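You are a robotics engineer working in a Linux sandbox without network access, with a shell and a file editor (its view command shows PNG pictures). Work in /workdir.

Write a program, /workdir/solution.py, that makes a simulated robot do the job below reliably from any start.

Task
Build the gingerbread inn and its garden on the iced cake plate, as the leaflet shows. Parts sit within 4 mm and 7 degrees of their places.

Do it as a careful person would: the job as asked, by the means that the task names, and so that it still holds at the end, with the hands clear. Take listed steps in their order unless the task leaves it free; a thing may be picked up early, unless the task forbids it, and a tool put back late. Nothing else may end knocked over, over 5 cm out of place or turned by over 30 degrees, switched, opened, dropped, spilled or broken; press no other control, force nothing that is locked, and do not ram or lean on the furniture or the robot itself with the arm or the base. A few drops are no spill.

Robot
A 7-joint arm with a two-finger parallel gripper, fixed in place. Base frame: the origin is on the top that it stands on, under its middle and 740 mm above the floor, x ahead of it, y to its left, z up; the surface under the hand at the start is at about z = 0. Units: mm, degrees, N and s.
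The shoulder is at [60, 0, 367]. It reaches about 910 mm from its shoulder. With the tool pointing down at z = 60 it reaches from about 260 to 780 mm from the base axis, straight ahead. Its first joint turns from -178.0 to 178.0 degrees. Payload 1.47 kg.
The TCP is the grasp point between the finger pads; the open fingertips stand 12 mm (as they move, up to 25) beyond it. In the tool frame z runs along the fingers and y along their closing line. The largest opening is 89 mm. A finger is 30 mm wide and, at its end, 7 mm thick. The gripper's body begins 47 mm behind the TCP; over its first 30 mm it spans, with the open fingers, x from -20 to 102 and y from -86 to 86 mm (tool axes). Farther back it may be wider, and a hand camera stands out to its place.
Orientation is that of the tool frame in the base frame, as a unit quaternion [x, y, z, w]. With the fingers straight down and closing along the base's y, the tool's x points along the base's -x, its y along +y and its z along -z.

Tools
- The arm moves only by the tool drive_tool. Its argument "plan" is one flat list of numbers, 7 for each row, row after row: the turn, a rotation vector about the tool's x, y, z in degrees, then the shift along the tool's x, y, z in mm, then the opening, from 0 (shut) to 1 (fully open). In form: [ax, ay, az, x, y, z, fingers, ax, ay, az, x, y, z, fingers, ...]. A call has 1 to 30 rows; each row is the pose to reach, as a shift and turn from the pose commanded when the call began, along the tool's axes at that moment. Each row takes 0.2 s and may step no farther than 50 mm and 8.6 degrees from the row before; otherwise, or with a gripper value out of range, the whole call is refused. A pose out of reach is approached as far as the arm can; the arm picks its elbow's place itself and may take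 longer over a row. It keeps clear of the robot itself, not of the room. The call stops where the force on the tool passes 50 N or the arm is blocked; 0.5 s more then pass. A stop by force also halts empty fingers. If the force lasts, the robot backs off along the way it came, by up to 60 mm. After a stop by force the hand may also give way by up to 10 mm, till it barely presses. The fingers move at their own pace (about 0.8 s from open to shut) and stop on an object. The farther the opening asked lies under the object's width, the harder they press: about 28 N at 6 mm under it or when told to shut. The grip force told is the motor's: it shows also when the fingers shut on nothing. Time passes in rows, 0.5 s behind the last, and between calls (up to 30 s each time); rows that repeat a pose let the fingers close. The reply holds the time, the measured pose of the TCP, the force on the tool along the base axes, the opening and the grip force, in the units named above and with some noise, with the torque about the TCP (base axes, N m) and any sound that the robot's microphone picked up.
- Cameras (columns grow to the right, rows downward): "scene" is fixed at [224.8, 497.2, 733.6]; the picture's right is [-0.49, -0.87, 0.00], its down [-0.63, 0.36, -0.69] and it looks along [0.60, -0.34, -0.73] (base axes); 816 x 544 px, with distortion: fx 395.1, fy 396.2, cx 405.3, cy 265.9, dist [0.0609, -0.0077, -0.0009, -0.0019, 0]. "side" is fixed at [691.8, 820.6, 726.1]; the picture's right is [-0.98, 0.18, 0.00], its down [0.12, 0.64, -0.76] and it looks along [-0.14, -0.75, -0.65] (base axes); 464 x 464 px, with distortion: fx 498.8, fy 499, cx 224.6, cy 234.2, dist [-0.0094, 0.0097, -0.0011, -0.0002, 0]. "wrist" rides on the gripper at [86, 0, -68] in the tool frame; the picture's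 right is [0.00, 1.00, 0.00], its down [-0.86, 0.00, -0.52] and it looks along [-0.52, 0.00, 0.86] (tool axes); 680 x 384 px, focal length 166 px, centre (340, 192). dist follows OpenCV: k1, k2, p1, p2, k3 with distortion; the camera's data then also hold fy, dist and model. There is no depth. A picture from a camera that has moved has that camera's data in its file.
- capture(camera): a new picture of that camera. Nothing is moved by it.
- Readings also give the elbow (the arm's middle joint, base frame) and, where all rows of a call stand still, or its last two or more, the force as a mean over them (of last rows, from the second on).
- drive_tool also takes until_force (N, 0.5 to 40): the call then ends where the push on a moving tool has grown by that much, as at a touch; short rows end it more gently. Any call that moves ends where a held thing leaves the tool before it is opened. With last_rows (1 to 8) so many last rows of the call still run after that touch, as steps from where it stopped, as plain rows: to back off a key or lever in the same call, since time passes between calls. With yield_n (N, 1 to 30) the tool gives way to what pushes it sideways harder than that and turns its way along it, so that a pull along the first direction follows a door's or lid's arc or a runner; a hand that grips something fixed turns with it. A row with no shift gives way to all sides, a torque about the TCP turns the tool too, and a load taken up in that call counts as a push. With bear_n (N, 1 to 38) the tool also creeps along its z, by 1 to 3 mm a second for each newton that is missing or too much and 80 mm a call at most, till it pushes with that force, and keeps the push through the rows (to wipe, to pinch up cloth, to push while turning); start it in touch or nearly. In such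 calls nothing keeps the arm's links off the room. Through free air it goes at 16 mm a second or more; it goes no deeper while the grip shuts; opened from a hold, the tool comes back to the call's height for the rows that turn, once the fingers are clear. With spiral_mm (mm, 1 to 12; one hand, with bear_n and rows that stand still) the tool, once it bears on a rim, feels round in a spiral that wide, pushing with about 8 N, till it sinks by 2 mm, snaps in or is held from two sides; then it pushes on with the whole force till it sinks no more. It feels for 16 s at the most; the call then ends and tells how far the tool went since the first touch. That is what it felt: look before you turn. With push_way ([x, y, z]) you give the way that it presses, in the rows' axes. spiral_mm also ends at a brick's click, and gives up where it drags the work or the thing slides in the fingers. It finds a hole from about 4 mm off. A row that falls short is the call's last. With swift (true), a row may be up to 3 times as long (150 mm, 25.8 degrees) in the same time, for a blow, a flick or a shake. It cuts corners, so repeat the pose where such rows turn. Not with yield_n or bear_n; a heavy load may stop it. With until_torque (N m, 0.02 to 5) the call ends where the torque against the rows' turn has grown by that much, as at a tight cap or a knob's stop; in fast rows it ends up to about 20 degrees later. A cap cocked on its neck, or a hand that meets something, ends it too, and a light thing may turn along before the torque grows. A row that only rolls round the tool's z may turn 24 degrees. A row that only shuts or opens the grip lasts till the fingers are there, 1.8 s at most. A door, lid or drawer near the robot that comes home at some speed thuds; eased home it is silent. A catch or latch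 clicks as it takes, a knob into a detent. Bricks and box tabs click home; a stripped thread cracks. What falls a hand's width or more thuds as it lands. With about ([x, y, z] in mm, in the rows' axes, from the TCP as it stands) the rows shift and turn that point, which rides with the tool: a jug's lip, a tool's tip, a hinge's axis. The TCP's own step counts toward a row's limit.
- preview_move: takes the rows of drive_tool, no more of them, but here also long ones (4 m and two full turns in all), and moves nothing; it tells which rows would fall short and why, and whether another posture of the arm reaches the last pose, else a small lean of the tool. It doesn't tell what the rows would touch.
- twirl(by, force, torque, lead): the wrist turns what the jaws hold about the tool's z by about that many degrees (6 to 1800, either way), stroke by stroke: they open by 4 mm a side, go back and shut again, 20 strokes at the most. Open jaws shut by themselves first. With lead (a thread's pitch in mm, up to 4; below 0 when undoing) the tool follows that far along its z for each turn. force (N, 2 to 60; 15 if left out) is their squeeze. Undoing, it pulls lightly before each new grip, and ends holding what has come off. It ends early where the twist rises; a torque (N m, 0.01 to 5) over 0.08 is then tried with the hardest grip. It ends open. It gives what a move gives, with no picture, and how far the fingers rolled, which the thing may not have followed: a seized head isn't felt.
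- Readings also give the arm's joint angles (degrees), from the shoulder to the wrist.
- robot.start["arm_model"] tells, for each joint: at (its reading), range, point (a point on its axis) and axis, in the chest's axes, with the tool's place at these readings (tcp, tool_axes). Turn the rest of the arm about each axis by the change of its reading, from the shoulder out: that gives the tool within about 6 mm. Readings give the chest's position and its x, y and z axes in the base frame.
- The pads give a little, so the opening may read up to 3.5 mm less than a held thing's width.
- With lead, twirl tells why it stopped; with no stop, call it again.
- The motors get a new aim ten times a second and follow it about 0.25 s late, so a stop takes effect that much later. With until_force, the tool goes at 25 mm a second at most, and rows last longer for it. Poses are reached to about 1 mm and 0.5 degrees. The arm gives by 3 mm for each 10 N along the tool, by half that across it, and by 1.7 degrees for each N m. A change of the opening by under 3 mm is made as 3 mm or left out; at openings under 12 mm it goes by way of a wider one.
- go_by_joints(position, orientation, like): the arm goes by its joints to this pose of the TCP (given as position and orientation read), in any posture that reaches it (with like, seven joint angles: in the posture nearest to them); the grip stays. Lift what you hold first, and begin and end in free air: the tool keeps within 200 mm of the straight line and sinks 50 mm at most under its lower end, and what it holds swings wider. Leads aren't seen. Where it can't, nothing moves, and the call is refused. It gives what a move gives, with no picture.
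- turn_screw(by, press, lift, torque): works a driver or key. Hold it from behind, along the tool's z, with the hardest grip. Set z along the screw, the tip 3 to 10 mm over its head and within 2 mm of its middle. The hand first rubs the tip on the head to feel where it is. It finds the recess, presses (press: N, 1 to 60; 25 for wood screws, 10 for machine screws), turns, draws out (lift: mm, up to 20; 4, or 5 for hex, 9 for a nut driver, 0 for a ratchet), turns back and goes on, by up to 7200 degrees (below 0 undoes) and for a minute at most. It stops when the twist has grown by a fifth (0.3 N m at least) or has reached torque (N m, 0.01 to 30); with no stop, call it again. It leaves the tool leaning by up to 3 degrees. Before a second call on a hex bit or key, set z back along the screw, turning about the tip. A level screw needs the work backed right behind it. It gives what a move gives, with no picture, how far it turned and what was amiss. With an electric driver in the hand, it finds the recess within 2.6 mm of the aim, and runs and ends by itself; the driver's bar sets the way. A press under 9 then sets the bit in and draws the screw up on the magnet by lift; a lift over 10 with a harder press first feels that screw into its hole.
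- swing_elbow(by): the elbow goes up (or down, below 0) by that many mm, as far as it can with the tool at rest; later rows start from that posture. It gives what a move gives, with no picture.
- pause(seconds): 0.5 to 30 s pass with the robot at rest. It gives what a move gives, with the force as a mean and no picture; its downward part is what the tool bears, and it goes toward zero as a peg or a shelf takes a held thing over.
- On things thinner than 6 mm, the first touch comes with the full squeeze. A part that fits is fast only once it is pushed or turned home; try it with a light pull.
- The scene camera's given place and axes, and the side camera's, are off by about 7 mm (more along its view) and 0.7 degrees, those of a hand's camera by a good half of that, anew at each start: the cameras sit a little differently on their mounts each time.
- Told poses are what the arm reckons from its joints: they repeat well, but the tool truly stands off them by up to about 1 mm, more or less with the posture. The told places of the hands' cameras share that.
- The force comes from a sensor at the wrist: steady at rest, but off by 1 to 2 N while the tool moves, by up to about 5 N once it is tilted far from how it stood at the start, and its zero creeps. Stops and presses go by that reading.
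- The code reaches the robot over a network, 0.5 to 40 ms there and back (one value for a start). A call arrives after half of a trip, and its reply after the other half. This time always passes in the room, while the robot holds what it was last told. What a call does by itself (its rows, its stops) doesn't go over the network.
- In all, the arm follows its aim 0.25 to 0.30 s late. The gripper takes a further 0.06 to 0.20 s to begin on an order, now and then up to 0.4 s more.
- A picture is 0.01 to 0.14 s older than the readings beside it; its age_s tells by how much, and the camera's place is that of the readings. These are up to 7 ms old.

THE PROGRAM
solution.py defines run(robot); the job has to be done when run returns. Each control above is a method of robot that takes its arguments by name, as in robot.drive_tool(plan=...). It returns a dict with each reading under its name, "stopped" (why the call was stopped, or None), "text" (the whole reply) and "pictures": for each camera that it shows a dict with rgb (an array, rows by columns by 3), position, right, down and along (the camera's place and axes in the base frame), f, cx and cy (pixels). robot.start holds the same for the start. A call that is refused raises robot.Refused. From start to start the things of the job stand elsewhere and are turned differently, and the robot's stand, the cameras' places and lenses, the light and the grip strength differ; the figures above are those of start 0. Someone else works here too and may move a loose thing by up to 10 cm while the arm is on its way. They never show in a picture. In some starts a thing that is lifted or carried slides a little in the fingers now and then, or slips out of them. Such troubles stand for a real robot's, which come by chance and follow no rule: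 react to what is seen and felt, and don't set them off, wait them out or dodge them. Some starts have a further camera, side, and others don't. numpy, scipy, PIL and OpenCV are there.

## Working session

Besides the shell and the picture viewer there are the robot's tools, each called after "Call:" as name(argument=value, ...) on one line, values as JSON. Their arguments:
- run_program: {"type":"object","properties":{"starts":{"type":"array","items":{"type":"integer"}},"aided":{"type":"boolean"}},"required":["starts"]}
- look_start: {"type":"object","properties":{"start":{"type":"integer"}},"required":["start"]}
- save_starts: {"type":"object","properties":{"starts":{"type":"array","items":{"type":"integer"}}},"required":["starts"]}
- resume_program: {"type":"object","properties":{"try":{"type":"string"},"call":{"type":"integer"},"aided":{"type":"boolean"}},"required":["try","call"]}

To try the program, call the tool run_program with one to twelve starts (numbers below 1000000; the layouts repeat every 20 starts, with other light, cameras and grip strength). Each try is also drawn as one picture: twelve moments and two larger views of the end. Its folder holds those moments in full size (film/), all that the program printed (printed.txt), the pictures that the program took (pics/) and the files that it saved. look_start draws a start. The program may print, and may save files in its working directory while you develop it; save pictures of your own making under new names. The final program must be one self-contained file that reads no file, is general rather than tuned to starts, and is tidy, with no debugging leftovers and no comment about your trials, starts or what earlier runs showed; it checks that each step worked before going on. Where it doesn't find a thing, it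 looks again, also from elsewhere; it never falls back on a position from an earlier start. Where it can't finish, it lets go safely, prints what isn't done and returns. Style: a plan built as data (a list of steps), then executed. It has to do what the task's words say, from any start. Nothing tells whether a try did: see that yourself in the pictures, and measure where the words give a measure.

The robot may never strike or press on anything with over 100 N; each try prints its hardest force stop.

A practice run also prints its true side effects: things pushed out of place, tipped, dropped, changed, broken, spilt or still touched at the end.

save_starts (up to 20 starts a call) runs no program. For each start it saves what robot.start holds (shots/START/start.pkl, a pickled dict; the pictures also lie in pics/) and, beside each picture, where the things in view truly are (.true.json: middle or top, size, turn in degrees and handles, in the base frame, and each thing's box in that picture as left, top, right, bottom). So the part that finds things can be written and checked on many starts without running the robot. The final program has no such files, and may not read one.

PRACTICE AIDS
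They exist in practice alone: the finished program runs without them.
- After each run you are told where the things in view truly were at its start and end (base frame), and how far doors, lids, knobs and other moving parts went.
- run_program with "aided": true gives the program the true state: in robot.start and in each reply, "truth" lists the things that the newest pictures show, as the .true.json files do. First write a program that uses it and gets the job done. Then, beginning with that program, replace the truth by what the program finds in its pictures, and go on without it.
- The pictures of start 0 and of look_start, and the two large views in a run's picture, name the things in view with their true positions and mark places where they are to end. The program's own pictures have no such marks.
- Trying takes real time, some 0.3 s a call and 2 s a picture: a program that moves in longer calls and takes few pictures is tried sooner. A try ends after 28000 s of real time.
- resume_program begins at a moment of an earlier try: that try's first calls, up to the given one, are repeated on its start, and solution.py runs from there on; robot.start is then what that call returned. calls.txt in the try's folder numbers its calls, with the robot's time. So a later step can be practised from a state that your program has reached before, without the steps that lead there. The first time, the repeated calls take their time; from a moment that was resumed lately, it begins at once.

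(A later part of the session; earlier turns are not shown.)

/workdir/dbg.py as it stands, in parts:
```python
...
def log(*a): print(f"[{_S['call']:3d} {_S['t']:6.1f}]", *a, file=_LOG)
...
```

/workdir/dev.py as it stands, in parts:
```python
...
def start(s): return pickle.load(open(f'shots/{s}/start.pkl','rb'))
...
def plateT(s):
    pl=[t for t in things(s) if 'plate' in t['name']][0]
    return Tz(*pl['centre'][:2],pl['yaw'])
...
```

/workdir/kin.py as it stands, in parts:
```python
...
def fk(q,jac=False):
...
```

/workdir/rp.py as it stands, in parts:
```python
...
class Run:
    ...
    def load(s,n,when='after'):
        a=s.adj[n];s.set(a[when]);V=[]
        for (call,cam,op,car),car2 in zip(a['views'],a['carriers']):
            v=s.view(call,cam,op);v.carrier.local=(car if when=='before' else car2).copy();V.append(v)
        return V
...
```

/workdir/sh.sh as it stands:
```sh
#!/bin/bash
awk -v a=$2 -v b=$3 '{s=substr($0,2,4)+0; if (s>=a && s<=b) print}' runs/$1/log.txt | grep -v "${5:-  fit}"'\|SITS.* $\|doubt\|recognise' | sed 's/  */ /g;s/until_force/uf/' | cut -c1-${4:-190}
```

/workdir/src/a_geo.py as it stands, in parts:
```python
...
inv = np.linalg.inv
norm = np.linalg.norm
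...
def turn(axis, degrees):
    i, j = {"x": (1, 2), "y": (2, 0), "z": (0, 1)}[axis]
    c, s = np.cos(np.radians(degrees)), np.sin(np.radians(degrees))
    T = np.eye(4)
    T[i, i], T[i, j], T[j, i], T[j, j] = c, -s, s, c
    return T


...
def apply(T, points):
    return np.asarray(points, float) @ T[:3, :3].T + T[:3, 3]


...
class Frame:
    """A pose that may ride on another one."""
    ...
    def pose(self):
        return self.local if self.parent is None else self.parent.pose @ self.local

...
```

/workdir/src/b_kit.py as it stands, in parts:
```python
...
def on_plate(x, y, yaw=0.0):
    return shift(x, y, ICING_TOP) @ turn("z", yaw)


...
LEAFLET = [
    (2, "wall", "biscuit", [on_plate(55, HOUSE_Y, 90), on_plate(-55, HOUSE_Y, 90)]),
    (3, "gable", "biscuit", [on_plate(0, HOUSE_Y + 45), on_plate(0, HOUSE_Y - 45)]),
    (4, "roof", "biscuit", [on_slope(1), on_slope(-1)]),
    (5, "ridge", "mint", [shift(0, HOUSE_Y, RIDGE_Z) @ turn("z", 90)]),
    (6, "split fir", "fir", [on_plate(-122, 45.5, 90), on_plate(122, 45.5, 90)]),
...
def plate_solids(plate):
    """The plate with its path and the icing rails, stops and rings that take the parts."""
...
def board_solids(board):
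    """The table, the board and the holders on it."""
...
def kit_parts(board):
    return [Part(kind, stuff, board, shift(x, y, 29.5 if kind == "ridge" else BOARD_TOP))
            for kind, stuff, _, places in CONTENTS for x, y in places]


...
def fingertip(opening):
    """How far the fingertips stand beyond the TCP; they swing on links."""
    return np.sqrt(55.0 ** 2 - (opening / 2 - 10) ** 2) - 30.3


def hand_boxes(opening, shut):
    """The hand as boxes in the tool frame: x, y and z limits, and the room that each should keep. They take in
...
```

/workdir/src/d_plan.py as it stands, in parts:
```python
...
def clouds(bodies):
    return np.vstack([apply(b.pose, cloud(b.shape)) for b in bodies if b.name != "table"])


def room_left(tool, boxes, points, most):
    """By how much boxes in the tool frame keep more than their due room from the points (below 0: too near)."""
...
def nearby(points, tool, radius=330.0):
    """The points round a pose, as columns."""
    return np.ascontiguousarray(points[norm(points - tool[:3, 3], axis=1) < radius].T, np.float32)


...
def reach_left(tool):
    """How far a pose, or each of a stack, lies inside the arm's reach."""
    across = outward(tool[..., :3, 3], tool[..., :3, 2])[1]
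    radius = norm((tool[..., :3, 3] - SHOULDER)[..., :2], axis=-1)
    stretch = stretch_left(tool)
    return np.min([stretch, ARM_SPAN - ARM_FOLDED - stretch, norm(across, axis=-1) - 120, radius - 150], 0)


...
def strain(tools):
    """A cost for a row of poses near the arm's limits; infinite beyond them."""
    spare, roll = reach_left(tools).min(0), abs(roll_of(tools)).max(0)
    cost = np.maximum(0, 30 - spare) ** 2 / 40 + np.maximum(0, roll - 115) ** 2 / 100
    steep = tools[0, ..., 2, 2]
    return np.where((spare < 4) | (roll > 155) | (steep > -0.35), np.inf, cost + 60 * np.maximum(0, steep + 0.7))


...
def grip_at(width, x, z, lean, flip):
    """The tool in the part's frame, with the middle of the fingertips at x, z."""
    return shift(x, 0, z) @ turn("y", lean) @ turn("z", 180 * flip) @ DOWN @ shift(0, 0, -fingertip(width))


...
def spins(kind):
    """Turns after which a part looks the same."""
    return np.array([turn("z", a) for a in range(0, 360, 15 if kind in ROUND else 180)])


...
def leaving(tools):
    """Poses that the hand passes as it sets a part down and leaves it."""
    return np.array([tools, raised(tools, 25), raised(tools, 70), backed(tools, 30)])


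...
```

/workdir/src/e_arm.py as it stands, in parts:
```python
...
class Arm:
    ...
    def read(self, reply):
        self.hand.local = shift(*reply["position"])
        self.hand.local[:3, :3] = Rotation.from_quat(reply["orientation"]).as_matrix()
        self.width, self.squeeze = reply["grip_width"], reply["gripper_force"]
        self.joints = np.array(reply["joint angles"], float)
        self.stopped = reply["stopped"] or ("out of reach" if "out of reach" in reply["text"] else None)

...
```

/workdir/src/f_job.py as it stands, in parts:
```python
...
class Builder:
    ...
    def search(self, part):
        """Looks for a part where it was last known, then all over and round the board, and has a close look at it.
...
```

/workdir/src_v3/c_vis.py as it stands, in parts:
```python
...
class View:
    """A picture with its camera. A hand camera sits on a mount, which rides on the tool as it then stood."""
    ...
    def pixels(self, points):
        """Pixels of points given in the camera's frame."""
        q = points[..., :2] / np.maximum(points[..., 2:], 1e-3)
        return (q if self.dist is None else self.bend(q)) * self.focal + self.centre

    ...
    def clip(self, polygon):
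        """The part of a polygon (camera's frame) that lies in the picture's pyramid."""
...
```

```bash
cd /workdir && cp -r src src_v4 && ./sh.sh 022_start4 405 440 260 | head -70
```

```text
[405 983.4] drive n10 at [-16.9 -46.5 202.3] F [-0.2 -0.3 -0.3] w 88.8 g 0.1 J [-46 14 0 122 0 45 -97] 
[406 983.4] truth-model: fence#11 [ 2. -4.3 0. ] tilt 11/0 yaw -0
[407 988.5] drive n22 at [-16.8 -46.9 202.3] F [-0.1 -0.1 -0.4] w 88.8 g 0.0 J [-34 14 -13 122 4 44 -1] 
[408 988.5] truth-model: fence#11 [ 2. -4.3 0. ] tilt 11/0 yaw -0
[409 993.6] drive n22 at [-17.1 -46.6 202.6] F [-0.3 0.3 -0.5] w 88.8 g 0.0 J [-21 15 -26 122 9 45 96] 
[410 993.6] truth-model: fence#11 [ 2. -4.3 0. ] tilt 11/0 yaw -0
[410 993.6] FOUND roof#3 [-17. -46. 95.5] up [-0.96, 0.28, 0.0]
[410 993.6] review
[411 999.4] drive n9 at [ 0.1 -69.3 200.1] F [ 0.4 0.2 -0.3] w 88.8 g 0.1 J [-24 20 -24 115 11 46 85] 
[412 999.4] truth-model: fence#11 [ 2. -4.3 0. ] tilt 11/0 yaw -0
[413 1004.5] drive n22 at [ -0.2 -69.7 200.1] F [ 0.2 0. -0.3] w 88.8 g 0.0 J [-38 19 -10 116 4 46 -10] 
[414 1004.5] truth-model: fence#11 [ 2. -4.3 0. ] tilt 11/0 yaw -0
[415 1009.7] drive n22 at [ -0.2 -69.5 200.6] F [ 0.1 -0.1 -0.2] w 88.8 g 0.1 J [ -53 18 6 116 -3 46 -106] 
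[416 1009.7] truth-model: fence#11 [ 2. -4.3 0. ] tilt 11/0 yaw -0
[416 1009.7] stand_up roof#3
[416 1009.7] pick roof#3 c17 w8.0 tool[ -0. -46.1 0. -30.6 0. 84.5] lean 46->46 to [ -0. 0. -0.9 -280.6 -9.2 14. ]
[417 1021.9] drive n30 at [-111.7 -39.2 356.4] F [-0.9 0.5 -0.2] w 17.2 g 0.1 J [-48 -34 -2 161 62 9 6] 
[418 1027.2] drive n24 at [-52.4 -12.2 206.7] F [-0.1 0.3 0.1] w 17.6 g 0.0 J [ 43 -38 -92 162 23 -28 -87] 
[418 1027.2] DETOUR 16 direct 34 best 21 0.7s
[419 1027.2] truth-model: fence#11 [ 2. -4.3 0. ] tilt 11/0 yaw -0
[420 1028.8] drive n4 at [-52.4 -18.1 188.5] F [-0.5 0.5 0.2] w 17.2 g 0.0 J [ 48 -41 -99 161 20 -30 -89] 
[421 1033.0] drive n18 {'uf': 5} at [-52.9 -37.2 124.3] F [-0.1 0.3 0.3] w 17.2 g 0.0 J [ 58 -55 -116 155 14 -38 -96] 
[421 1033.0] SHARES 55/62 roo+:0.74 roo*:0.80
[422 1034.6] drive n3 at [-53.3 -37.3 124.8] F [-0.1 0.4 -0.2] w 7.5 g 11.6 J [ 58 -54 -116 155 14 -37 -96] 
[423 1037.2] drive n10 at [-52. -18.5 187.9] F [-0.1 0.5 -0.5] w 7.5 g 12.4 J [ 48 -41 -99 161 22 -30 -90] 
[423 1037.2] set_down c17 w8.0 tool[ -0. -46.1 0. -30.6 0. 84.5] lean 46->46 to [ -0. 0. -0.9 -280.6 -9.2 14. ]
[424 1044.8] drive n30 at [-278.1 -10.3 300.9] F [ 0. -0. -0.8] w 7.5 g 12.3 J [ 0 -78 -66 139 140 -55 -59] 
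[425 1047.7] drive n12 at [-310.7 -10. 140.3] F [-0.2 -0. -0.4] w 7.5 g 11.7 J [ -3 -81 -96 140 128 -45 -55] 
[426 1052.7] drive n22 {'uf': 4.0} at [-310.4 -9.8 99. ] F [ 0.5 -0.1 0.2] w 7.5 g 12.5 J [ -1 -83 -103 139 123 -42 -56] 
[426 1052.7] SEAT roof 0 0.5 [ 0.2 -0.2]
[427 1054.1] drive n3 at [-310.4 -9.8 99. ] F [ 0.3 -0.1 -0.1] w 15.2 g 0.1 J [ -1 -83 -103 139 123 -42 -56] 
[428 1056.3] drive n8 at [-346.8 -9.2 133.4] F [ 0.2 -0.3 0.1] w 15.2 g 0.0 J [ -8 -84 -98 137 128 -51 -61] 
[428 1056.3] search roof#3
[429 1065.0] drive n30 at [-280.7 -9.6 184. ] F [ 0.3 -0.1 -0.4] w 88.8 g 0.0 J [ 37 -44 -90 138 125 -57 -12] 
[430 1065.9] drive n2 at [-280.9 -9.8 185.3] F [ 0.4 0.3 -0.3] w 88.8 g 0.0 J [ 37 -44 -90 138 125 -57 -12] 
[430 1065.9] DETOUR 25 direct 57 best 50 1.4s
[431 1065.9] truth-model: fence#11 [ 2. -4.3 0. ] tilt 11/0 yaw -0
[432 1073.6] drive n30 at [-438.5 -261.7 344.2] F [-0.2 0.6 -0.6] w 88.8 g 0.1 J [ 17 -75 -71 95 115 -68 -40] 
[433 1079.6] drive n27 at [-279.4 -10.7 185.2] F [ 0.1 -0.1 -0.5] w 88.8 g 0.0 J [ 38 -65 -84 141 111 -75 -99] 
[433 1079.6] DETOUR 20 direct 34 best 30 1.0s
[434 1079.6] truth-model: fence#11 [ 2. -4.3 0. ] tilt 11/0 yaw -0
[435 1085.8] drive n30 at [-241.6 -252. 327.6] F [ 0.2 0. -0.1] w 88.8 g 0.0 J [ 94 -61 -146 27 151 -96 -88] out of reach, approached as far as the arm can: row 15 (row 15: joint 6 at its end (1 is at the shoulder); short by 25.0 mm and 6.0 degrees)
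[435 1085.8] DETOUR 33 direct 110 best 90 2.0s
[435 1085.8] !! TROUBLE in search a move was cut short
[435 1085.8] !! TROUBLE in set_down a move was cut short
[435 1085.8] !! TROUBLE in stand_up a move was cut short
[435 1085.8] search roof#3
[436 1089.1] drive n28 at [-205.5 -241. 325.7] F [ 0.2 0.2 -0.1] w 88.8 g 0.1 J [ 98 -61 -147 27 152 -95 -91] out of reach, approached as far as the arm can: row 4 (row 4: joint 6 at its end (1 is at the shoulder); short by 12.0 mm and 2.0 degrees)
[436 1089.1] DETOUR 32 direct 167 best 85 1.9s
[436 1089.1] !! TROUBLE in search a move was cut short
[436 1089.1] search roof#3
[437 1097.3] drive n30 at [-291.5 -268.8 378.5] F [-0.3 -0. -0.5] w 88.8 g 0.0 J [ 97 -56 -158 27 146 -96 -146] out of reach, approached as far as the arm can: row 26 (row 26: joint 6 at its end (1 is at the shoulder); short by 7.0 mm and 5.0 degrees)
[437 1097.3] DETOUR 35 direct 175 best 101 2.2s
[437 1097.3] !! TROUBLE in search a move was cut short
[437 1097.3] search roof#3
[438 1100.4] drive n30 at [-293.4 -269.8 377.3] F [-0.1 0.1 -0.4] w 88.8 g 0.1 J [ 96 -55 -157 27 146 -95 -147] out of reach, approached as far as the arm can: row 3 (row 3: joint 6 at its end (1 is at the shoulder); short by 4.0 mm and 2.0 degrees)
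[438 1100.4] DETOUR 36 direct 201 best 107 1.9s
[438 1100.4] !! TROUBLE in search a move was cut short
[438 1100.4] GIVEUP roof
[438 1100.4] search roof#3
[439 1103.6] drive n30 at [-284.7 -267. 370.7] F [ 0.1 0.2 -0.4] w 88.8 g 0.0 J [ 94 -56 -155 27 150 -95 -140] out of reach, approached as far as the arm can: row 5 (row 5: joint 6 at its end (1 is at the shoulder); short by 8.0 mm and 6.0 degrees)
[439 1103.6] DETOUR 32 direct 196 best 81 1.6s
[439 1103.6] !! TROUBLE in search a move was cut short
[439 1103.6] search roof#3
[440 1107.6] drive n27 at [-239.2 -262. 360.3] F [-0.2 0.3 -0.5] w 88.8 g 0.0 J [ 101 -57 -157 27 148 -94 -111] out of reach, approached as far as the arm can: row 7 (row 7: joint 6 at its end (1 is at the shoulder); short by 13.0 mm and 7.0 degrees)
[440 1107.6] DETOUR 37 direct 195 best 111 2.0s
[440 1107.6] !! TROUBLE in search a move was cut short
[440 1107.6] search roof#3
```

```bash
cd /workdir && grep -n "out of reach\|blocked" runs/022_start1/log.txt | head -4 | cut -c1-520; python3 - <<'E'
import pickle,numpy as np
np.set_printoptions(precision=2,suppress=True,linewidth=200)
s=pickle.load(open('shots/0/start.pkl','rb'))
for k,v in s['arm_model'].items(): print(k,np.array(v).tolist())
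E
```

```text
135:[ 92  214.2]     drive n18 {'until_force': 5} at [-243.6  108.9   98.1] F [-0.2  0.1 -0.6] w 16.7 g 0.0 J [109   7 -31 158 -22  46   3]  out of reach, approached as far as the arm can: row 13 (row 13: the arm would meet the robot's body; short by 7.0 mm and 0.0 degrees)
178:[118  293.1]     drive n18 {'until_force': 5} at [-246.9  110.4   99.5] F [-0.1  0.5 -0.9] w 17.3 g 0.1 J [104   7 -27 158 -22  47   3]  out of reach, approached as far as the arm can: row 17 (row 17: the arm would meet the robot's body; short by 6.0 mm and 0.0 degrees)
222:[144  376.1]     drive n18 {'until_force': 5} at [-241.3  108.4   95.7] F [ 0.2  0.4 -0.9] w 17.3 g 0.2 J [107   3 -32 162 -27  40   6]  out of reach, approached as far as the arm can: row 11 (row 11: the arm would meet the robot's body; short by 5.0 mm and 0.0 degrees)
264:[169  450.3]     drive n18 {'until_force': 5} at [-234.1  109.    97.3] F [-0.4  0.4 -0.6] w 16.4 g 0.1 J [ 99   2 -24 162 -29  39   7]  out of reach, approached as far as the arm can: row 10 (row 10: the arm would meet the robot's body; short by 6.0 mm and 0.0 degrees)
at [-96.86, -50.04, 64.23, 122.28, 43.75, 86.49, 132.77]
range [[-175.0, 175.0], [-116.0, 118.0], [-175.0, 175.0], [-3.0, 181.0], [-175.0, 175.0], [-95.0, 178.0], [-175.0, 175.0]]
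point [[60.0, 0.0, 0.0], [60.0, 0.0, 0.0], [86.8, 223.0, 188.2], [132.0, 202.8, 205.7], [406.1, -13.9, 240.6], [406.1, -13.9, 240.6], [457.8, -69.6, 143.6]]
axis [[0.0, 0.0, 1.0], [0.9928, -0.1194, 0.0], [0.0915, 0.761, 0.6423], [0.5008, 0.5223, -0.6902], [0.6788, -0.7317, -0.0612], [0.7331, 0.6801, 0.0], [0.0, 0.0, -1.0]]
slides [False, False, False, False, False, False, False]
tcp [457.8, -69.6, -6.2]
tool_axes [[-1.0, -0.0014, 0.0], [-0.0014, 1.0, 0.0], [0.0, 0.0, -1.0]]
```

```bash
cd /workdir && python3 - <<'E'
import re,glob,collections
C=collections.Counter();bad=[]
for d in sorted(glob.glob('runs/01[4-9]*')+glob.glob('runs/02*')):
    try: L=open(d+'/log.txt').read().split('\n')
    except: continue
    cur=None
    for i,l in enumerate(L):
        t=l[13:].strip()
        if t.startswith('pick'):
            cur=None
            if 'gumdrop' in t:
                m=re.search(r'tool\[(.*?)\]',t)
                if m:
                    v=[round(float(x)) for x in m[1].split()];cur=tuple(v);C[cur]+=1;ci=l[:5]
        if t.startswith('!! TROUBLE') and cur:
            bad.append((d[5:],ci,cur,t[14:70]));cur=None
print(C.most_common(25))
for b in bad:print(*b)
E
cat kin.py | head -30
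```

```text
[((0, 0, 0, 0, 0, 31), 73), ((0, -6, 0, -9, 0, 31), 29), ((0, -12, 0, -11, 0, 32), 15), ((0, -12, 0, -8, 0, 31), 12), ((0, 6, 0, 0, 0, 32), 4), ((0, -6, 0, -3, 0, 31), 3), ((0, 12, 0, 8, 0, 31), 1), ((0, 6, 0, 3, 0, 31), 1), ((0, -12, 0, -8, 0, 32), 1), ((33, -82, 35, -16, -16, 24), 1), ((-125, 3, 127, -22, 1, 3), 1), ((28, -81, 31, -17, -13, 4), 1), ((27, -56, 46, -17, -21, 6), 1), ((8, -44, 19, -23, -8, 12), 1), ((9, -79, 10, -23, -5, 14), 1), ((-122, 17, 116, -21, 6, 1), 1), ((-129, 18, 109, -21, 6, 11), 1), ((-88, 48, 96, -12, 19, 16), 1), ((-85, 17, 136, -19, 8, 18), 1), ((-74, 32, 115, -11, 12, 28), 1), ((0, -6, 0, -3, 0, 32), 1), ((-2, 4, 59, -6, -9, 27), 1), ((-5, 5, 89, 0, -10, 27), 1), ((-15, 18, 79, -1, -4, 30), 1), ((-2, 4, 49, -8, -9, 27), 1)]
014_start17 [111  (0, 0, 0, 0, 0, 31) pick the fingers met something (stopped in row 4: the fo
014_start17 [209  (0, 0, 0, 0, 0, 31) pick the part isn't where it was
016_start1 [211  (0, 0, 0, 0, 0, 31) put the part didn't go home
016_start1 [258  (0, 0, 0, 0, 0, 31) put the part didn't go home
016_start1 [304  (0, 0, 0, 0, 0, 31) put the part didn't go home
016_start1 [350  (0, 0, 0, 0, 0, 31) put the part didn't go home
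016_start1 [435  (0, -6, 0, -9, 0, 31) pick a part isn't where it was
016_start5 [213  (0, -6, 0, -3, 0, 31) put the part didn't go home
016_start5 [327  (0, 0, 0, 0, 0, 31) put the part didn't go home
017_start38 [272  (0, -6, 0, -9, 0, 31) pick a part isn't where it was
018_start22 [373  (0, -6, 0, -9, 0, 31) put the part didn't go home
018_start23 [341  (0, -6, 0, -9, 0, 31) put the part didn't go home
018_start23 [387  (0, -6, 0, -9, 0, 31) put the part didn't go home
018_start26 [241  (0, -6, 0, -9, 0, 31) put the part didn't go home
018_start31 [226  (0, -6, 0, -9, 0, 31) pick a part isn't where it was
018_start36 [218  (0, 6, 0, 0, 0, 32) put the part didn't go home
018_start36 [264  (0, 6, 0, 0, 0, 32) put the part didn't go home
018_start36 [310  (0, 6, 0, 0, 0, 32) put the part didn't go home
022_start0 [334  (0, -12, 0, -11, 0, 32) pick the fingers didn't close on the purple gumdrop
022_start0 [380  (0, -12, 0, -11, 0, 32) pick the yellow gumdrop has left the fingers
022_start1 [342  (0, 0, 0, 0, 0, 31) put the orange gumdrop has left the fingers
022_start1 [387  (0, 0, 0, 0, 0, 31) put the purple gumdrop has left the fingers
022_start1 [419  (0, 0, 0, 0, 0, 31) pick a part isn't where it was
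022_start3 [337  (0, -12, 0, -11, 0, 32) put the purple gumdrop has left the fingers
022_start3 [453  (28, -81, 31, -17, -13, 4) pick a part isn't where it was
022_start3 [838  (-85, 17, 136, -19, 8, 18) review the split fir has left its place
022_start3 [1187 (0, 0, 0, 0, 0, 31) put the red gumdrop has left the fingers
022_start4 [308  (0, 0, 0, 0, 0, 31) pick the orange gumdrop has left the fingers
022_start4 [344  (0, 0, 0, 0, 0, 31) pick the fingers met something
022_start5 [384  (0, 0, 0, 0, 0, 31) put the red gumdrop has left the fingers
022_start6 [232  (0, 0, 0, 0, 0, 31) put the orange gumdrop has left the fingers
022_start6 [268  (0, 0, 0, 0, 0, 31) pick a part isn't where it was
022_start6 [479  (-2, 4, 59, -6, -9, 27) set_down the purple gumdrop has left the fingers
022_start6 [675  (-22, 21, 90, 0, -2, 30) set_down the yellow gumdrop has left the fingers
022_start6 [878  (2, -2, 98, 2, -15, 26) pick a part isn't where it was
022_start7 [520  (0, 0, 0, 0, 0, 31) put the orange gumdrop has left the fingers
022_start7 [584  (0, -12, 0, -11, 0, 32) put the yellow gumdrop has left the fingers
import numpy as np,pickle,cv2
from scipy.spatial.transform import Rotation as _R
_M=pickle.load(open('/workdir/shots/0/start.pkl','rb'))['arm_model']
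AT=np.array(_M['at']);RANGE=np.array(_M['range']);PT=np.array(_M['point'])+(0,0,367.2);AX=np.array(_M['axis']);AX=AX/np.linalg.norm(AX,axis=1)[:,None]
T0=np.eye(4);T0[:3,:3]=_R.from_matrix(np.array(_M['tool_axes']).T).as_matrix();T0[:3,3]=np.array(_M['tcp'])+(0,0,367.2)
def fk(q,jac=False):
    T=np.eye(4);ax=[];pt=[]
    for a,p,d in zip(AX,PT,np.radians(np.asarray(q)-AT)):
        ax.append(T[:3,:3]@a);pt.append(T[:3,:3]@p+T[:3,3])
        E=np.eye(4);E[:3,:3]=cv2.Rodrigues(a*d)[0];E[:3,3]=p-E[:3,:3]@p;T=T@E
    T=T@T0
    if not jac: return T
    ax=np.array(ax);pt=np.array(pt)
    return T,np.r_[ax.T,np.cross(ax,T[:3,3]-pt).T/300],pt
def err(T,G): return np.r_[cv2.Rodrigues(G[:3,:3]@T[:3,:3].T)[0].ravel(),(G[:3,3]-T[:3,3])/300]
def ik(q,G,it=8,W=np.ones(7),damp=0.01):
    q=np.array(q,float)
    for _ in range(it):
        T,J,_p=fk(q,True);e=err(T,G)
        if abs(e).max()<3e-4:break
        w=W.copy()
        for _ in range(3):
            Jw=J*w;d=np.degrees(w*(Jw.T@np.linalg.solve(Jw@Jw.T+damp**2*np.eye(6),e)))
            d*=min(1,15/abs(d).max())
            bad=((q+d<RANGE[:,0])&(q<=RANGE[:,0]))|((q+d>RANGE[:,1])&(q>=RANGE[:,1]))
            if not bad.any():break
            w[bad]=0
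        q=np.clip(q+d,RANGE[:,0],RANGE[:,1])
    return q
```

```bash
cd /workdir && export OMP_NUM_THREADS=1 && cat load.py && python3 - <<'E'
from load import *
import kin
np.set_printoptions(precision=0,suppress=True)
a,z=np.mgrid[0:360:10,0:450:10].reshape(2,-1)
for q in ([109,7,-31,158,-22,46,3],[104,7,-27,158,-22,47,3],[107,3,-32,162,-27,40,6],[99,2,-24,162,-29,39,7],[58,-55,-116,155,14,-38,-96],[43,-38,-92,162,23,-28,-87],[-48,-34,-2,161,62,9,6]):
    T=kin.fk(np.array(q,float));col=np.c_[60+0*a,0*a,z].astype(float)
    b=hand_boxes(17,8);b[:,6]=0
    print(T[:3,3],T[:3,2]*100,'wrist',apply(T,(0,0,-247)),'reach',round(float(reach_left(T))),'dist to axis',[round(float(room_left(T,b[i:i+1],nearby(col,T,900),400))) for i in range(10,16)], 'strain',strain(T[None]))
E
```

```text
from dev import *
import glob as _g
for _f in sorted(_g.glob('src/*.py')): exec(compile(open(_f).read(),_f,'exec'))
[164. 185.  99.] [ 22. -51. -83.] wrist [109. 311. 305.] reach 63 dist to axis [187, 185, 240, 188, 216, 201] strain 0.0
[165. 179.  99.] [ 21. -53. -82.] wrist [114. 309. 303.] reach 57 dist to axis [183, 181, 235, 185, 214, 200] strain 0.0
[165. 188.  96.] [ 22. -42. -88.] wrist [112. 291. 314.] reach 65 dist to axis [186, 180, 239, 182, 204, 183] strain 0.0
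[165. 197.  98.] [ 23. -38. -90.] wrist [109. 292. 319.] reach 73 dist to axis [192, 185, 246, 187, 207, 183] strain 0.0
[ 365. -344.  126.] [ 65. -31. -69.] wrist [ 204. -267.  296.] reach 94 dist to axis [361, 306, 373, 350, 281, 184] strain 0.6865830951749952
[ 372. -318.  211.] [ 66. -31. -68.] wrist [ 209. -242.  380.] reach 105 dist to axis [347, 290, 357, 333, 263, 163] strain 0.9537254985025689
[ 304. -336.  354.] [ 60. -47. -65.] wrist [ 156. -220.  515.] reach 87 dist to axis [316, 257, 325, 296, 224, 118] strain 2.9723076580641505
```

```bash
cd /workdir && ls shots/1/pics runs/022_start1 | head -30; ./sh.sh 022_start0 333 341 200; ./sh.sh 022_start0 379 388 200
```

```text
runs/022_start1:
adj.pkl
calls.txt
end.pkl
film
film.png
log.txt
pics
printed.txt
solution.py

shots/1/pics:
000_scene.json
000_scene.png
000_scene.true.json
000_side.json
000_side.png
000_side.true.json
000_wrist.json
000_wrist.png
000_wrist.true.json
[333 731.9] drive n9 at [ 85.4 -57.7 116.3] F [-0.2 0.5 0. ] w 25.2 g 0.0 J [-10 29 27 120 -22 35 -42] 
[334 731.9] pick purple gumdrop#19 c18 w18.0 tool[ 0. -12. 0. -11.1 0. 31.7] lean 12->12 to [ -0.1 -0. 105. 34.8 -57.2 30. ]
[335 741.0] drive n25 at [ 19.1 -170.5 87. ] F [-0.3 0.3 0.2] w 50.4 g 0.1 J [ 9 54 6 75 7 57 54] 
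[337 742.5] drive n4 at [ 18.6 -170.3 67.3] F [-0. 0.3 0.1] w 32.4 g 0.0 J [ 9 57 6 74 7 56 54] 
[338 744.5] drive n7 {'uf': 5} at [ 18.8 -170.2 45. ] F [-0.1 0.2 -0.1] w 32.4 g 0.0 J [ 9 59 6 74 7 54 53] 
[338 744.5] SHARES 28/28 wal+:0.98 wal+:0.98 roo+:0.98 gab+:0.92 sti:0.96 sti:1.00 ora+:0.67 red:0.88 pur*:0.80
[339 746.0] drive n3 at [ 18.8 -170.2 45. ] F [-0.4 0.5 0. ] w 15.2 g 0.1 J [ 9 59 6 74 7 54 53] 
[340 747.6] drive n3 at [ 18.8 -170.2 44.9] F [-0.4 0.4 0.2] w 32.4 g 0.1 J [ 9 59 6 74 7 54 53] 
[340 747.6] !! TROUBLE in pick the fingers didn't close on the purple gumdrop
[340 747.6] search purple gumdrop#19
[341 749.4] drive n6 at [ 18.9 -169.7 81. ] F [-0.4 0.5 0. ] w 32.4 g 0.0 J [ 9 55 6 75 7 56 54] 
[379 846.5] drive n9 at [ 37.1 -68.2 116.9] F [-0.2 0.4 0. ] w 25.2 g 0.0 J [ -6 38 24 103 -28 54 -25] 
[380 846.5] truth-model: roof#3 [20.6 1. -0.3] tilt 50/50 yaw 1
[380 846.5] pick yellow gumdrop#16 c19 w18.0 tool[ 0. -12. 0. -11.1 0. 31.7] lean 12->12 to [ -0. 0. 75. -35.2 -56.9 30.2]
[381 856.5] drive n30 at [-136.6 -160.5 86. ] F [-0.5 0.2 0.3] w 50.0 g 0.1 J [ 4 63 -2 62 16 50 113] 
[382 857.7] drive n3 at [-138.3 -159.4 87.3] F [-0.5 0.5 0.3] w 50.0 g 0.1 J [ 3 62 -2 63 16 49 113] 
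[383 857.7] truth-model: roof#3 [15.6 0.3 0.2] tilt 50/50 yaw 1
[384 859.3] drive n4 at [-138.2 -159.5 67.4] F [-0.5 0.2 -0.1] w 32.0 g 0.0 J [ 3 65 -2 62 16 48 113] 
[385 861.2] drive n7 {'uf': 5} at [-137.9 -159.4 45.5] F [-0.2 0.6 -0.1] w 32.0 g 0.0 J [ 3 68 -2 60 16 47 112] 
[385 861.2] SHARES 29/29 wal+:0.98 yel*:0.78 ora+:0.92 red:0.77 pur+:0.84
[386 863.5] drive n3 at [-138. -159.4 45.5] F [-0.2 0.5 0.1] w 14.4 g 25.7 J [ 3 68 -2 60 16 47 112] stopped in row 3: the held thing left the tool; the commanded pose is 
[387 865.2] drive n6 at [-138.5 -159.7 81.1] F [-0.4 0.5 0.1] w 15.2 g 0.0 J [ 4 63 -3 62 16 49 113] 
[387 865.2] !! TROUBLE in pick the yellow gumdrop has left the fingers
[387 865.2] search yellow gumdrop#16
[388 867.4] drive n8 at [-138.1 -159.5 130.5] F [-0.4 0.5 0.1] w 15.2 g 0.2 J [ 4 58 -3 64 16 53 114] 
```

View /workdir/shots/1/pics/000_scene.png

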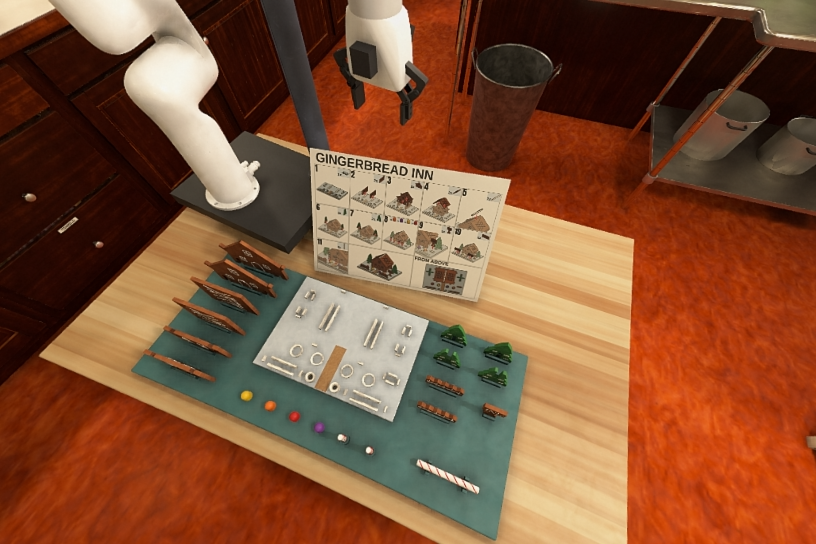

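```bash
cd /workdir && export OMP_NUM_THREADS=1 && sed -n 1,110p src/c_vis.py
```

```text
# ---------------------------------------------------------------- pictures

# Each stuff's colour as log(red / green), log(blue / green) and a scaled log of its brightness.
COLOURS = {
    "board": (-0.25, -0.09, 0.0), "icing": (0.02, -0.06, 0.2), "wood": (0.24, -0.4, 0.11),
    "path": (0.31, -0.45, 0.08), "biscuit": (0.55, -0.55, -0.17), "fir": (-0.44, -0.66, -0.2),
    "mint": (0.06, -0.1, 0.18), "red": (1.2, -0.17, -0.06), "yellow": (0.28, -1.45, -0.02),
    "purple": (0.58, 0.62, -0.01), "orange": (0.7, -0.95, -0.02), "finger": (0.02, -0.06, -0.45),
    "stripe": (0.55, -0.15, 0.05), "other": (0.1, -0.15, 0.2),
}
TRIMS = {"biscuit": "icing", "fir": "icing", "mint": "stripe"}
STUFFS = list(COLOURS)
PALETTE = np.array([COLOURS[s] for s in STUFFS])


def tints(rgb):
    log = np.log(np.maximum(rgb, 0) + 8.0)
    return np.stack([log[..., 0] - log[..., 1], log[..., 2] - log[..., 1], 0.1 * log.sum(-1) - 1.4], -1)


class View:
    """A picture with its camera. A hand camera sits on a mount, which rides on the tool as it then stood."""

    def __init__(self, picture, mount=None, opening=OPEN):
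        self.rgb = np.asarray(picture["rgb"], np.float32)[..., :3]
        self.size = self.rgb.shape[1::-1]
        self.focal = np.array([picture["f"], picture.get("fy", picture["f"])], float)
        self.centre = np.array([picture["cx"], picture["cy"]], float) - 0.5
        self.dist = np.array(picture["dist"], float) if picture.get("dist") is not None else None
        told = shift(*picture["position"])
        told[:3, :3] = Rotation.from_matrix(np.array([picture[k] for k in ("right", "down", "along")]).T).as_matrix()
        self.carrier = Frame(told @ inv(MOUNT) if mount else told)
        self.mount = mount or Frame(np.eye(4))
        self.hand = hand_solids(self.carrier, opening) if mount else []
        grid = np.dstack(np.meshgrid(np.arange(self.size[0]), np.arange(self.size[1]))).astype(np.float32)
        self.rays = ((grid - self.centre) / self.focal).astype(np.float32)
        if self.dist is not None:
            goal = self.rays.copy()
            for _ in range(6):
                self.rays += goal - self.bend(self.rays)

    @property
    def pose(self):
        """The camera's frame: right, down and along."""
        return self.carrier.pose @ self.mount.pose

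    def bend(self, q):
        k1, k2, p1, p2, k3 = self.dist
        x, y = q[..., 0], q[..., 1]
        r2 = np.minimum(x * x + y * y, 2.5)
        gain = 1 + r2 * (k1 + r2 * (k2 + r2 * k3))
        return np.stack([x * gain + 2 * p1 * x * y + p2 * (r2 + 2 * x * x),
                         y * gain + p1 * (r2 + 2 * y * y) + 2 * p2 * x * y], -1)

    def pixels(self, points):
        """Pixels of points given in the camera's frame."""
        q = points[..., :2] / np.maximum(points[..., 2:], 1e-3)
        return (q if self.dist is None else self.bend(q)) * self.focal + self.centre

    def project(self, points):
        return self.pixels(apply(inv(self.pose), points))

    def inside(self, uv, margin=1):
        return ((uv >= margin) & (uv <= np.array(self.size) - 1 - margin)).all(-1)

    def sample(self, uv, image=None):
        flat = uv.reshape(-1, uv.shape[-2], 2).astype(np.float32)
        image = self.rgb if image is None else image
        out = cv2.remap(image, flat, None, cv2.INTER_LINEAR, borderMode=cv2.BORDER_REPLICATE)
        return out.reshape(uv.shape[:-1] + image.shape[2:])

    def clip(self, polygon):
        """The part of a polygon (camera's frame) that lies in the picture's pyramid."""
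        wide, high = 1.05 * np.array(self.size) / 2 / self.focal + 0.05
        for plane in ((1, 0, wide), (-1, 0, wide), (0, 1, high), (0, -1, high)):
            side = polygon @ plane
            if (side > 0).all():
                continue
            kept = []
            for i in range(len(polygon)):
                if side[i - 1] * side[i] < 0:
                    kept.append(polygon[i - 1] + (polygon[i] - polygon[i - 1]) * side[i - 1] / (side[i - 1] - side[i]))
                if side[i] > 0:
                    kept.append(polygon[i])
            if len(kept) < 3:
                return None
            polygon = np.array(kept)
        return polygon

    def draw(self, bodies):
        """For each pixel the number of the body that shows there (or -1), and 1 / depth."""
        label = np.full(self.size[::-1], -1, np.int16)
        near = np.zeros(self.size[::-1], np.float32)
        back = inv(self.pose)
        for number, body in enumerate(bodies):
            T, shape = back @ body.pose, body.shape
            points = apply(T, shape.points)
            uv = self.pixels(points)
            seen = self.inside(uv, -10) & (points[:, 2] > 1)
            if not seen.any() and (points[:, 2].max() < 1 or np.ptp(shape.points, axis=0).max() < 70):
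                continue
            normals = shape.normals @ T[:3, :3].T
            reach = (normals * apply(T, shape.anchors)).sum(1)
            for k in np.flatnonzero(reach < -1e-3):
                face = shape.faces[k]
                corners = uv[face]
                if not seen[face].all() or (self.dist is not None and np.ptp(corners, axis=0).max() > 120):
                    polygon = self.clip(points[face])
```

```bash
cd /workdir && export OMP_NUM_THREADS=1 && python3 - <<'E'
from load import *
ims=[]
for N,cam in ((1,'scene'),(1,'side'),(0,'side'),(5,'scene'),(7,'scene'),(12,'scene')):
    s=start(N)
    if cam not in s['pictures']: continue
    v=View(s['pictures'][cam]);im=s['pictures'][cam]['rgb'][...,::-1].copy()
    P=np.array([(-120,-150,100),(190,-150,100),(190,150,100),(-120,150,100)],float)
    P=np.vstack([np.linspace(P[i-1],P[i],12) for i in range(4)])
    uv=v.pixels(apply(inv(v.pose),P))
    for u in uv:
        if np.isfinite(u).all() and abs(u).max()<3000: cv2.circle(im,tuple(int(x) for x in u),1,(0,255,0),-1)
    c=v.pixels(apply(inv(v.pose),[(60,0,150)]))[0];print(N,cam,np.round(v.pose[:3,3]),c)
    im=cv2.copyMakeBorder(im,400,400,400,400,0);c=np.clip(c,-100,900).astype(int)+400
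    ims.append(cv2.resize(im[c[1]-150:c[1]+150,c[0]-170:c[0]+170],(425,375)))
while len(ims)<6: ims.append(ims[0]*0)
cv2.imwrite('v/a.png',np.vstack([np.hstack(ims[:3]),np.hstack(ims[3:6])]))
E
```

```text
1 scene [396. 648. 732.] [222.03 179.01]
1 side [ 345. 1242.  684.] [303.58 132.05]
0 side [692. 821. 726.] [442.32 158.07]
5 scene [399. 644. 734.] [506.53 263.29]
7 scene [ 400. -495.  733.] [229.62 267.58]
12 scene [ 400. -494.  733.] [233.38 285.71]
```

View /workdir/v/a.png

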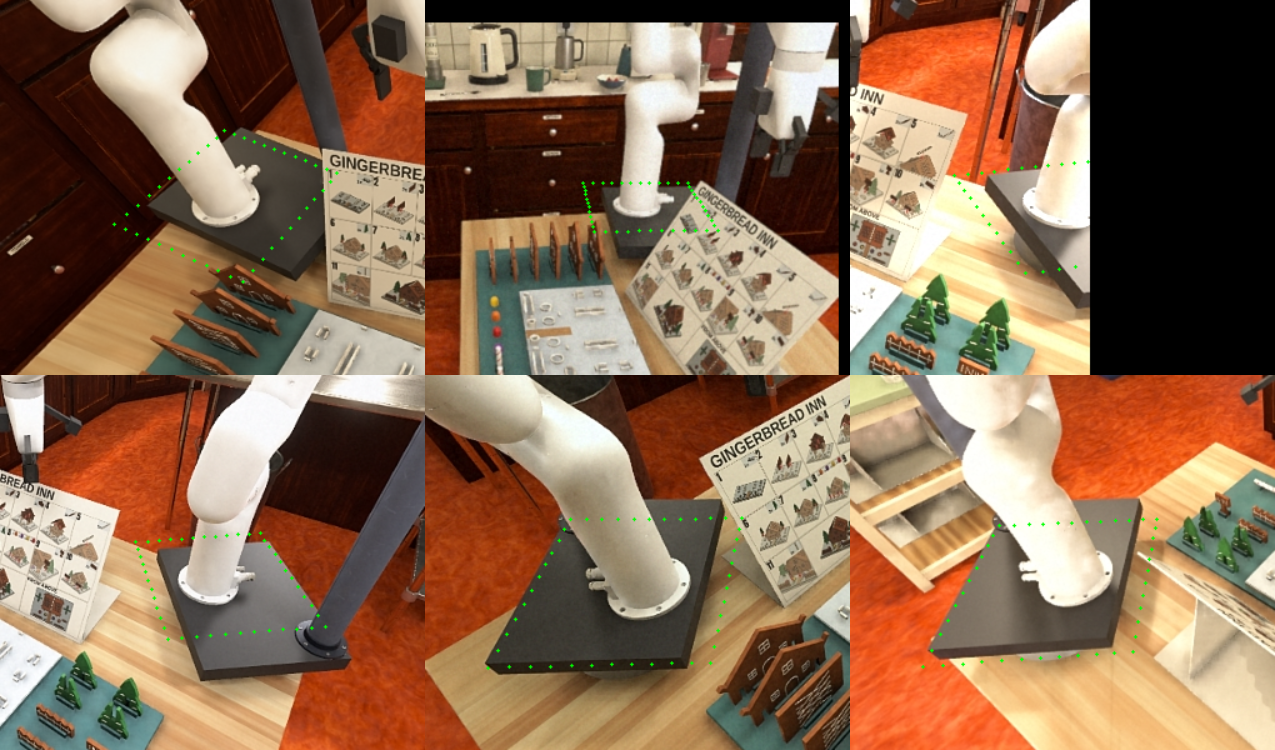

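```bash
cd /workdir && export OMP_NUM_THREADS=1 && python3 - <<'E'
from load import *
def bp(N,cam,uvs,z=100):
    v=View(start(N)['pictures'][cam]);out=[]
    for u,w in uvs:
        r=v.pose[:3,:3]@np.r_[v.rays[int(round(w)),int(round(u))],1];o=v.pose[:3,3];out.append(np.rint(o+r*(z-o[2])/r[2])[:2].tolist())
    print(N,out)
bp(1,'scene',[(170,190),(246,131),(288,246)])
f=lambda c,ox,oy,P:[(c[0]-170+(x-ox)/1.25,c[1]-150+(y-oy)/1.25) for x,y in P]
bp(5,'scene',f((506,263),0,375,[(156,549),(201,666),(350,658),(268,542),(320,640)]))
bp(7,'scene',f((229,267),425,375,[(486,663),(688,660),(724,500)]))
bp(12,'scene',f((233,285),850,375,[(930,649),(1113,636),(1138,499)]))
# nearest board corner to the stand in every layout
for N in range(20):
    if N==9: continue
    P=plateT(N);G=apply(P,[(x,y,0) for x in range(-390,391,10) for y in (-210,119)]+[(x,y,0) for x in (-390,390) for y in range(-210,120,10)])
    d=norm(np.maximum(0,np.maximum((-130,-145)-G[:,:2],G[:,:2]-(145,210))),axis=1);print(N,int(d.min()),end=' | ')
E
```

```text
1 [[118.0, -142.0], [-147.0, -122.0], [130.0, 219.0]]
5 [[148.0, -120.0], [146.0, 215.0], [-123.0, 223.0], [-122.0, -113.0], [-92.0, 180.0]]
7 [[-127.0, -141.0], [155.0, -145.0], [149.0, 201.0]]
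12 [[-124.0, -120.0], [152.0, -119.0], [140.0, 216.0]]
0 59 | 1 8 | 2 98 | 3 84 | 4 0 | 5 67 | 6 2 | 7 31 | 8 148 | 10 37 | 11 120 | 12 38 | 13 127 | 14 99 | 15 139 | 16 67 | 17 103 | 18 100 | 19 96 | 
```

```bash
cd /workdir && python3 - <<'E'
import re,glob,collections
C=collections.defaultdict(list)
for d in sorted(glob.glob('runs/01[4-9]*')+glob.glob('runs/02*')):
    try: L=open(d+'/log.txt').read().split('\n')
    except: continue
    cur=None
    for i,l in enumerate(L):
        t=l.split('] ',1)[-1].strip()
        if t.startswith('pick'):
            cur=None
            if 'gumdrop' in t:
                m=re.search(r'tool\[(.*?)\]',t)
                if m: cur=tuple(round(float(x)) for x in m[1].split());felt=False
        if cur and 'until_force' in t: felt=True
        elif cur and felt and t.startswith('drive n3'):
            m=re.search(r'at \[(.*?)\] F \[(.*?)\] w (\S+) g (\S+)',t);m2=re.search(r' w (\S+) g (\S+)',L[i+1])
            if abs(cur[0])<1: C[cur[1],cur[3],cur[5]].append(f"{d[13:].replace('t','')}:z{float(m[1].split()[2])-14:.1f} {m[3]}/{float(m[4]):.0f}"+(f">{float(m2[2]):.0f}" if m2 else ''))
            cur=None
for k,v in C.items(): print(k,' | '.join(v[-16:]))
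E
grep -o '"name": "[^"]*"' shots/0/pics/000_scene.true.json | sort | uniq -c; ./sh.sh 022_start0 340 400 120 | grep FOUND
```

```text
(0, 0, 31) 1:z31.2 16.7/4>4 | 1:z31.3 16.4/3>4 | 2:z31.0 16.4/4>4 | 2:z31.2 16.4/3>2 | 3:z31.6 16.7/4>4 | 3:z32.2 16.5/2>3 | 3:z31.2 16.5/3>3 | 4:z31.6 16.4/4 | 4:z218.1 88.8/0>0 | 4:z31.3 16.4/3>3 | 5:z31.4 16.8/5>5 | 6:z30.2 16.4/3>4 | 6:z31.3 16.8/5>4 | 7:z30.2 16.5/4>4 | 7:z30.0 16.7/5>5 | 7:z31.7 16.5/4>4
(12, 8, 31) 16:z31.3 16.3/3
(6, 3, 31) 16:z30.9 16.3/4
(-12, -8, 31) 0:z30.5 16.8/6>6 | 0:z30.4 16.4/4>4 | 1:z31.2 16.7/3>3 | 5:z31.0 16.8/5>5 | 5:z31.0 16.8/5>5 | 24:z30.6 16.9/3>4 | 30:z31.4 16.8/3>3 | 30:z30.5 16.3/5>5 | 37:z30.9 16.8/4>3 | 38:z31.2 16.6/4>3 | 39:z30.7 16.9/5>4 | 39:z30.5 16.9/3>4
(-6, -9, 31) 23:z31.7 16.8/4>3 | 26:z31.4 16.3/2>3 | 26:z31.8 16.8/2>2 | 26:z32.1 16.8/3>4 | 27:z31.7 16.4/3>3 | 27:z31.3 16.8/3>3 | 28:z30.9 16.7/4>4 | 28:z31.5 16.7/4>5 | 31:z30.4 16.8/4>4 | 31:z31.6 16.8/3>3 | 32:z30.6 16.7/6>6 | 32:z31.2 16.4/4>3 | 35:z31.1 16.7/2>3 | 35:z31.9 16.7/4>5 | 36:z31.6 16.8/4>5 | 4:z30.8 16.4/3>3
(-6, -3, 31) 5:z30.8 17.2/3>3 | 5:z31.0 16.8/4>4 | 39:z31.2 16.9/4>4
(6, 0, 32) 36:z32.3 16.3/4>3 | 36:z31.7 17.2/3>4 | 36:z32.2 16.3/4>4 | 36:z32.3 17.2/3>3
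(-12, -8, 32) 36:z32.2 16.8/2>3
(-12, -11, 32) 0:z31.0 15.2/0>0 | 0:z29.7 16.4/3>3 | 0:z31.5 14.4/26>0 | 0:z30.8 16.4/3>3 | 2:z31.5 16.4/2>3 | 2:z31.2 16.8/4>3 | 3:z31.7 16.7/3>3 | 3:z31.1 16.7/4>4 | 3:z31.3 16.7/2>3 | 4:z31.7 16.0/4>3 | 5:z31.7 16.8/5>5 | 5:z32.0 16.8/4>5 | 7:z31.6 15.9/4>4 | 7:z32.1 16.7/4>4 | 7:z30.6 16.5/3>3
(-6, -3, 32) 5:z32.4 16.8/3>3
(0, -6, 31) 6:z31.3 16.8/4>4
      2 "name": "gingerbread fence"
      2 "name": "gingerbread gable"
      2 "name": "gingerbread roof"
      2 "name": "gingerbread side wall"
      1 "name": "gingerbread sign"
      1 "name": "iced cake plate"
      2 "name": "pointed fir biscuit"
      2 "name": "short peppermint stick"
      2 "name": "split fir biscuit"
[353 779.3] FOUND purple gumdrop#19 [ 54.2 -187.8 24.5] up [0.0, 0.0, 1.0]
[400 897.3] FOUND yellow gumdrop#16 [-134.3 -169.2 24.4] up [0.0, 0.0, 1.0]
```

```bash
cd /workdir && export OMP_NUM_THREADS=1 && python3 - <<'E'
from load import *
B=Frame(np.eye(4));fix=board_solids(B)+plate_solids(B);parts=kit_parts(B);used=set()
for _,k,st,pl in LEAFLET:
    if k=='gumdrop' and st=='purple':break
    for T in pl:
        p=next(p for p in parts if (p.kind,p.stuff)==(k,st) and p not in used);used.add(p);p.local=T
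part=parts[-1];pts=clouds(fix+parts[:-1]);place=on_plate(35,-57.5);after=nearby(pts,place,400);bx=hand_boxes(25,18)
for lean in (0,-3,-6,-9,-12,-18):
  for x in (-9,-6,-3,0,3):
    for z in np.arange(5,10,.25):
        g=grip_at(18,x,z,lean,0)
        R=[min(room_left(T,bx,after,3.) for T in leaving(place@S@g)) for S in spins('gumdrop')]
        if max(R)>=0:
            a,b=apply(g,[(-15,0,fingertip(18)),(15,0,fingertip(18))]);e=a[2]+(b[2]-a[2])*(0-a[0])/(b[0]-a[0])
            print(lean,x,z,f'edge {e:.1f}',[15*i for i,r in enumerate(R) if r>=0]);break
E
```

```text
-12 -9 6.25 edge 8.2 [90]
-12 -6 7.0 edge 8.3 [105]
-12 -3 9.0 edge 9.6 [120]
-18 -9 6.25 edge 9.2 [90]
-18 -6 7.25 edge 9.2 [90]
-18 -3 8.25 edge 9.2 [90]
-18 0 9.25 edge 9.2 [75, 90, 105]
```

```bash
cd /workdir && export OMP_NUM_THREADS=1 && grep -h "pick.*gumdrop.*-6\. .*-8\.6" runs/018*/log.txt | cut -c1-150 | head -4; grep -n "def hand_boxes" -A12 src_v3/b_kit.py | tail -10; python3 - <<'E'
from load import *
B=Frame(np.eye(4));fix=board_solids(B)+plate_solids(B);parts=kit_parts(B);used=set()
for _,k,st,pl in LEAFLET:
    if k=='gumdrop' and st=='purple':break
    for T in pl:
        p=next(p for p in parts if (p.kind,p.stuff)==(k,st) and p not in used);used.add(p);p.local=T
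part=parts[-1];pts=clouds(fix+parts[:-1]);place=on_plate(35,-57.5);after=nearby(pts,place,400);bx=hand_boxes(25,18)
for lean,x,z in ((0,0,6.5),(0,-6,6.5),(-6,-3,7),(-6,-6,7),(-9,-6,7),(-9,-3,7.5)):
    g=grip_at(18,x,z,lean,0);out=[]
    for a in (0,15,30,60,75,90,105,120,150,180):
        R=np.array([[room_left(T,bx[i:i+1],after,3.) for i in range(len(bx))] for T in leaving(place@turn('z',a)@g)])
        k,i=np.unravel_index(R.argmin(),R.shape);out.append(f'{a}:{R.min():.1f}(b{i}p{k})')
    print(lean,x,z,*out)
E
```

```text
[358  682.8] pick purple gumdrop#19 c8 tool[ 0.  -6.   0.  -8.6  0.  31.1]
[373  710.6] pick yellow gumdrop#16 c8 tool[ 0.  -6.   0.  -8.6  0.  31.1]
[419  796.9] pick yellow gumdrop#16 c8 tool[ 0.  -6.   0.  -8.6  0.  31.1]
[326  622.8] pick purple gumdrop#19 c8 tool[ 0.  -6.   0.  -8.6  0.  31.1]
153-    y, tip = opening / 2, fingertip(opening)
154-    finger = [(-15, 15, min(y, shut / 2), y + 6.3, tip - 40, tip, 1.0), (-10, 10, y, y + 12.4, tip - 40, tip - 12, 1.5),
155-              (-15, 15, y, y + 17, tip - 54, tip - 39, 3.0), (-13, 13, y, y + 32, tip - 70, tip - 52, 3.0),
156-              (-13, 13, y, y + 45, tip - 75, tip - 57, 2.0)]
157-    boxes = finger + [(x0, x1, -y1, -y0, z0, z1, room) for x0, x1, y0, y1, z0, z1, room in finger]
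158-    return np.array(boxes + [(-20, 20, -62, 62, -80, -45, 5), (-40, 40, -62, 62, -150, -77, 6),
159-                             (20, 107, -18, 18, -128, -54, 6), (-56, -30, -19, 19, -118, -79, 5),
160-                             (-48, 48, -48, 48, -290, -150, 12)], float)
161-
162-
0 0 6.5 0:-22.6(b11p0) 15:-27.3(b11p0) 30:-27.3(b11p0) 60:-27.3(b11p0) 75:-24.2(b11p0) 90:-15.5(b11p0) 105:-16.0(b13p0) 120:-17.4(b13p0) 150:-22.1(b10p0) 180:-22.6(b11p0)
0 -6 6.5 0:-25.4(b11p0) 15:-27.3(b11p0) 30:-27.3(b11p0) 60:-27.3(b11p0) 75:-21.0(b11p0) 90:-11.1(b13p0) 105:-15.0(b13p0) 120:-17.9(b13p0) 150:-18.9(b10p0) 180:-22.3(b10p0)
-6 -3 7 0:-31.2(b11p0) 15:-27.8(b11p0) 30:-26.7(b11p0) 60:-20.0(b11p0) 75:-13.9(b11p0) 90:-8.4(b13p0) 105:-11.7(b13p0) 120:-10.2(b13p0) 150:-16.0(b10p0) 180:-22.2(b10p0)
-6 -6 7 0:-32.0(b11p0) 15:-27.7(b11p0) 30:-26.4(b11p0) 60:-19.3(b11p0) 75:-11.7(b11p0) 90:-8.1(b13p0) 105:-9.6(b13p0) 120:-8.6(b13p0) 150:-14.0(b10p0) 180:-22.5(b10p0)
-9 -6 7 0:-32.0(b11p0) 15:-27.7(b11p0) 30:-25.7(b11p0) 60:-16.0(b11p0) 75:-7.8(b11p0) 90:-7.1(b13p0) 105:-4.8(b13p0) 120:-4.4(b13p0) 150:-12.0(b10p0) 180:-21.1(b10p0)
-9 -3 7.5 0:-32.0(b11p0) 15:-27.7(b11p0) 30:-25.7(b11p0) 60:-17.8(b11p0) 75:-9.9(b11p0) 90:-7.1(b13p0) 105:-6.7(b13p0) 120:-6.0(b13p0) 150:-13.4(b10p0) 180:-22.3(b10p0)
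```

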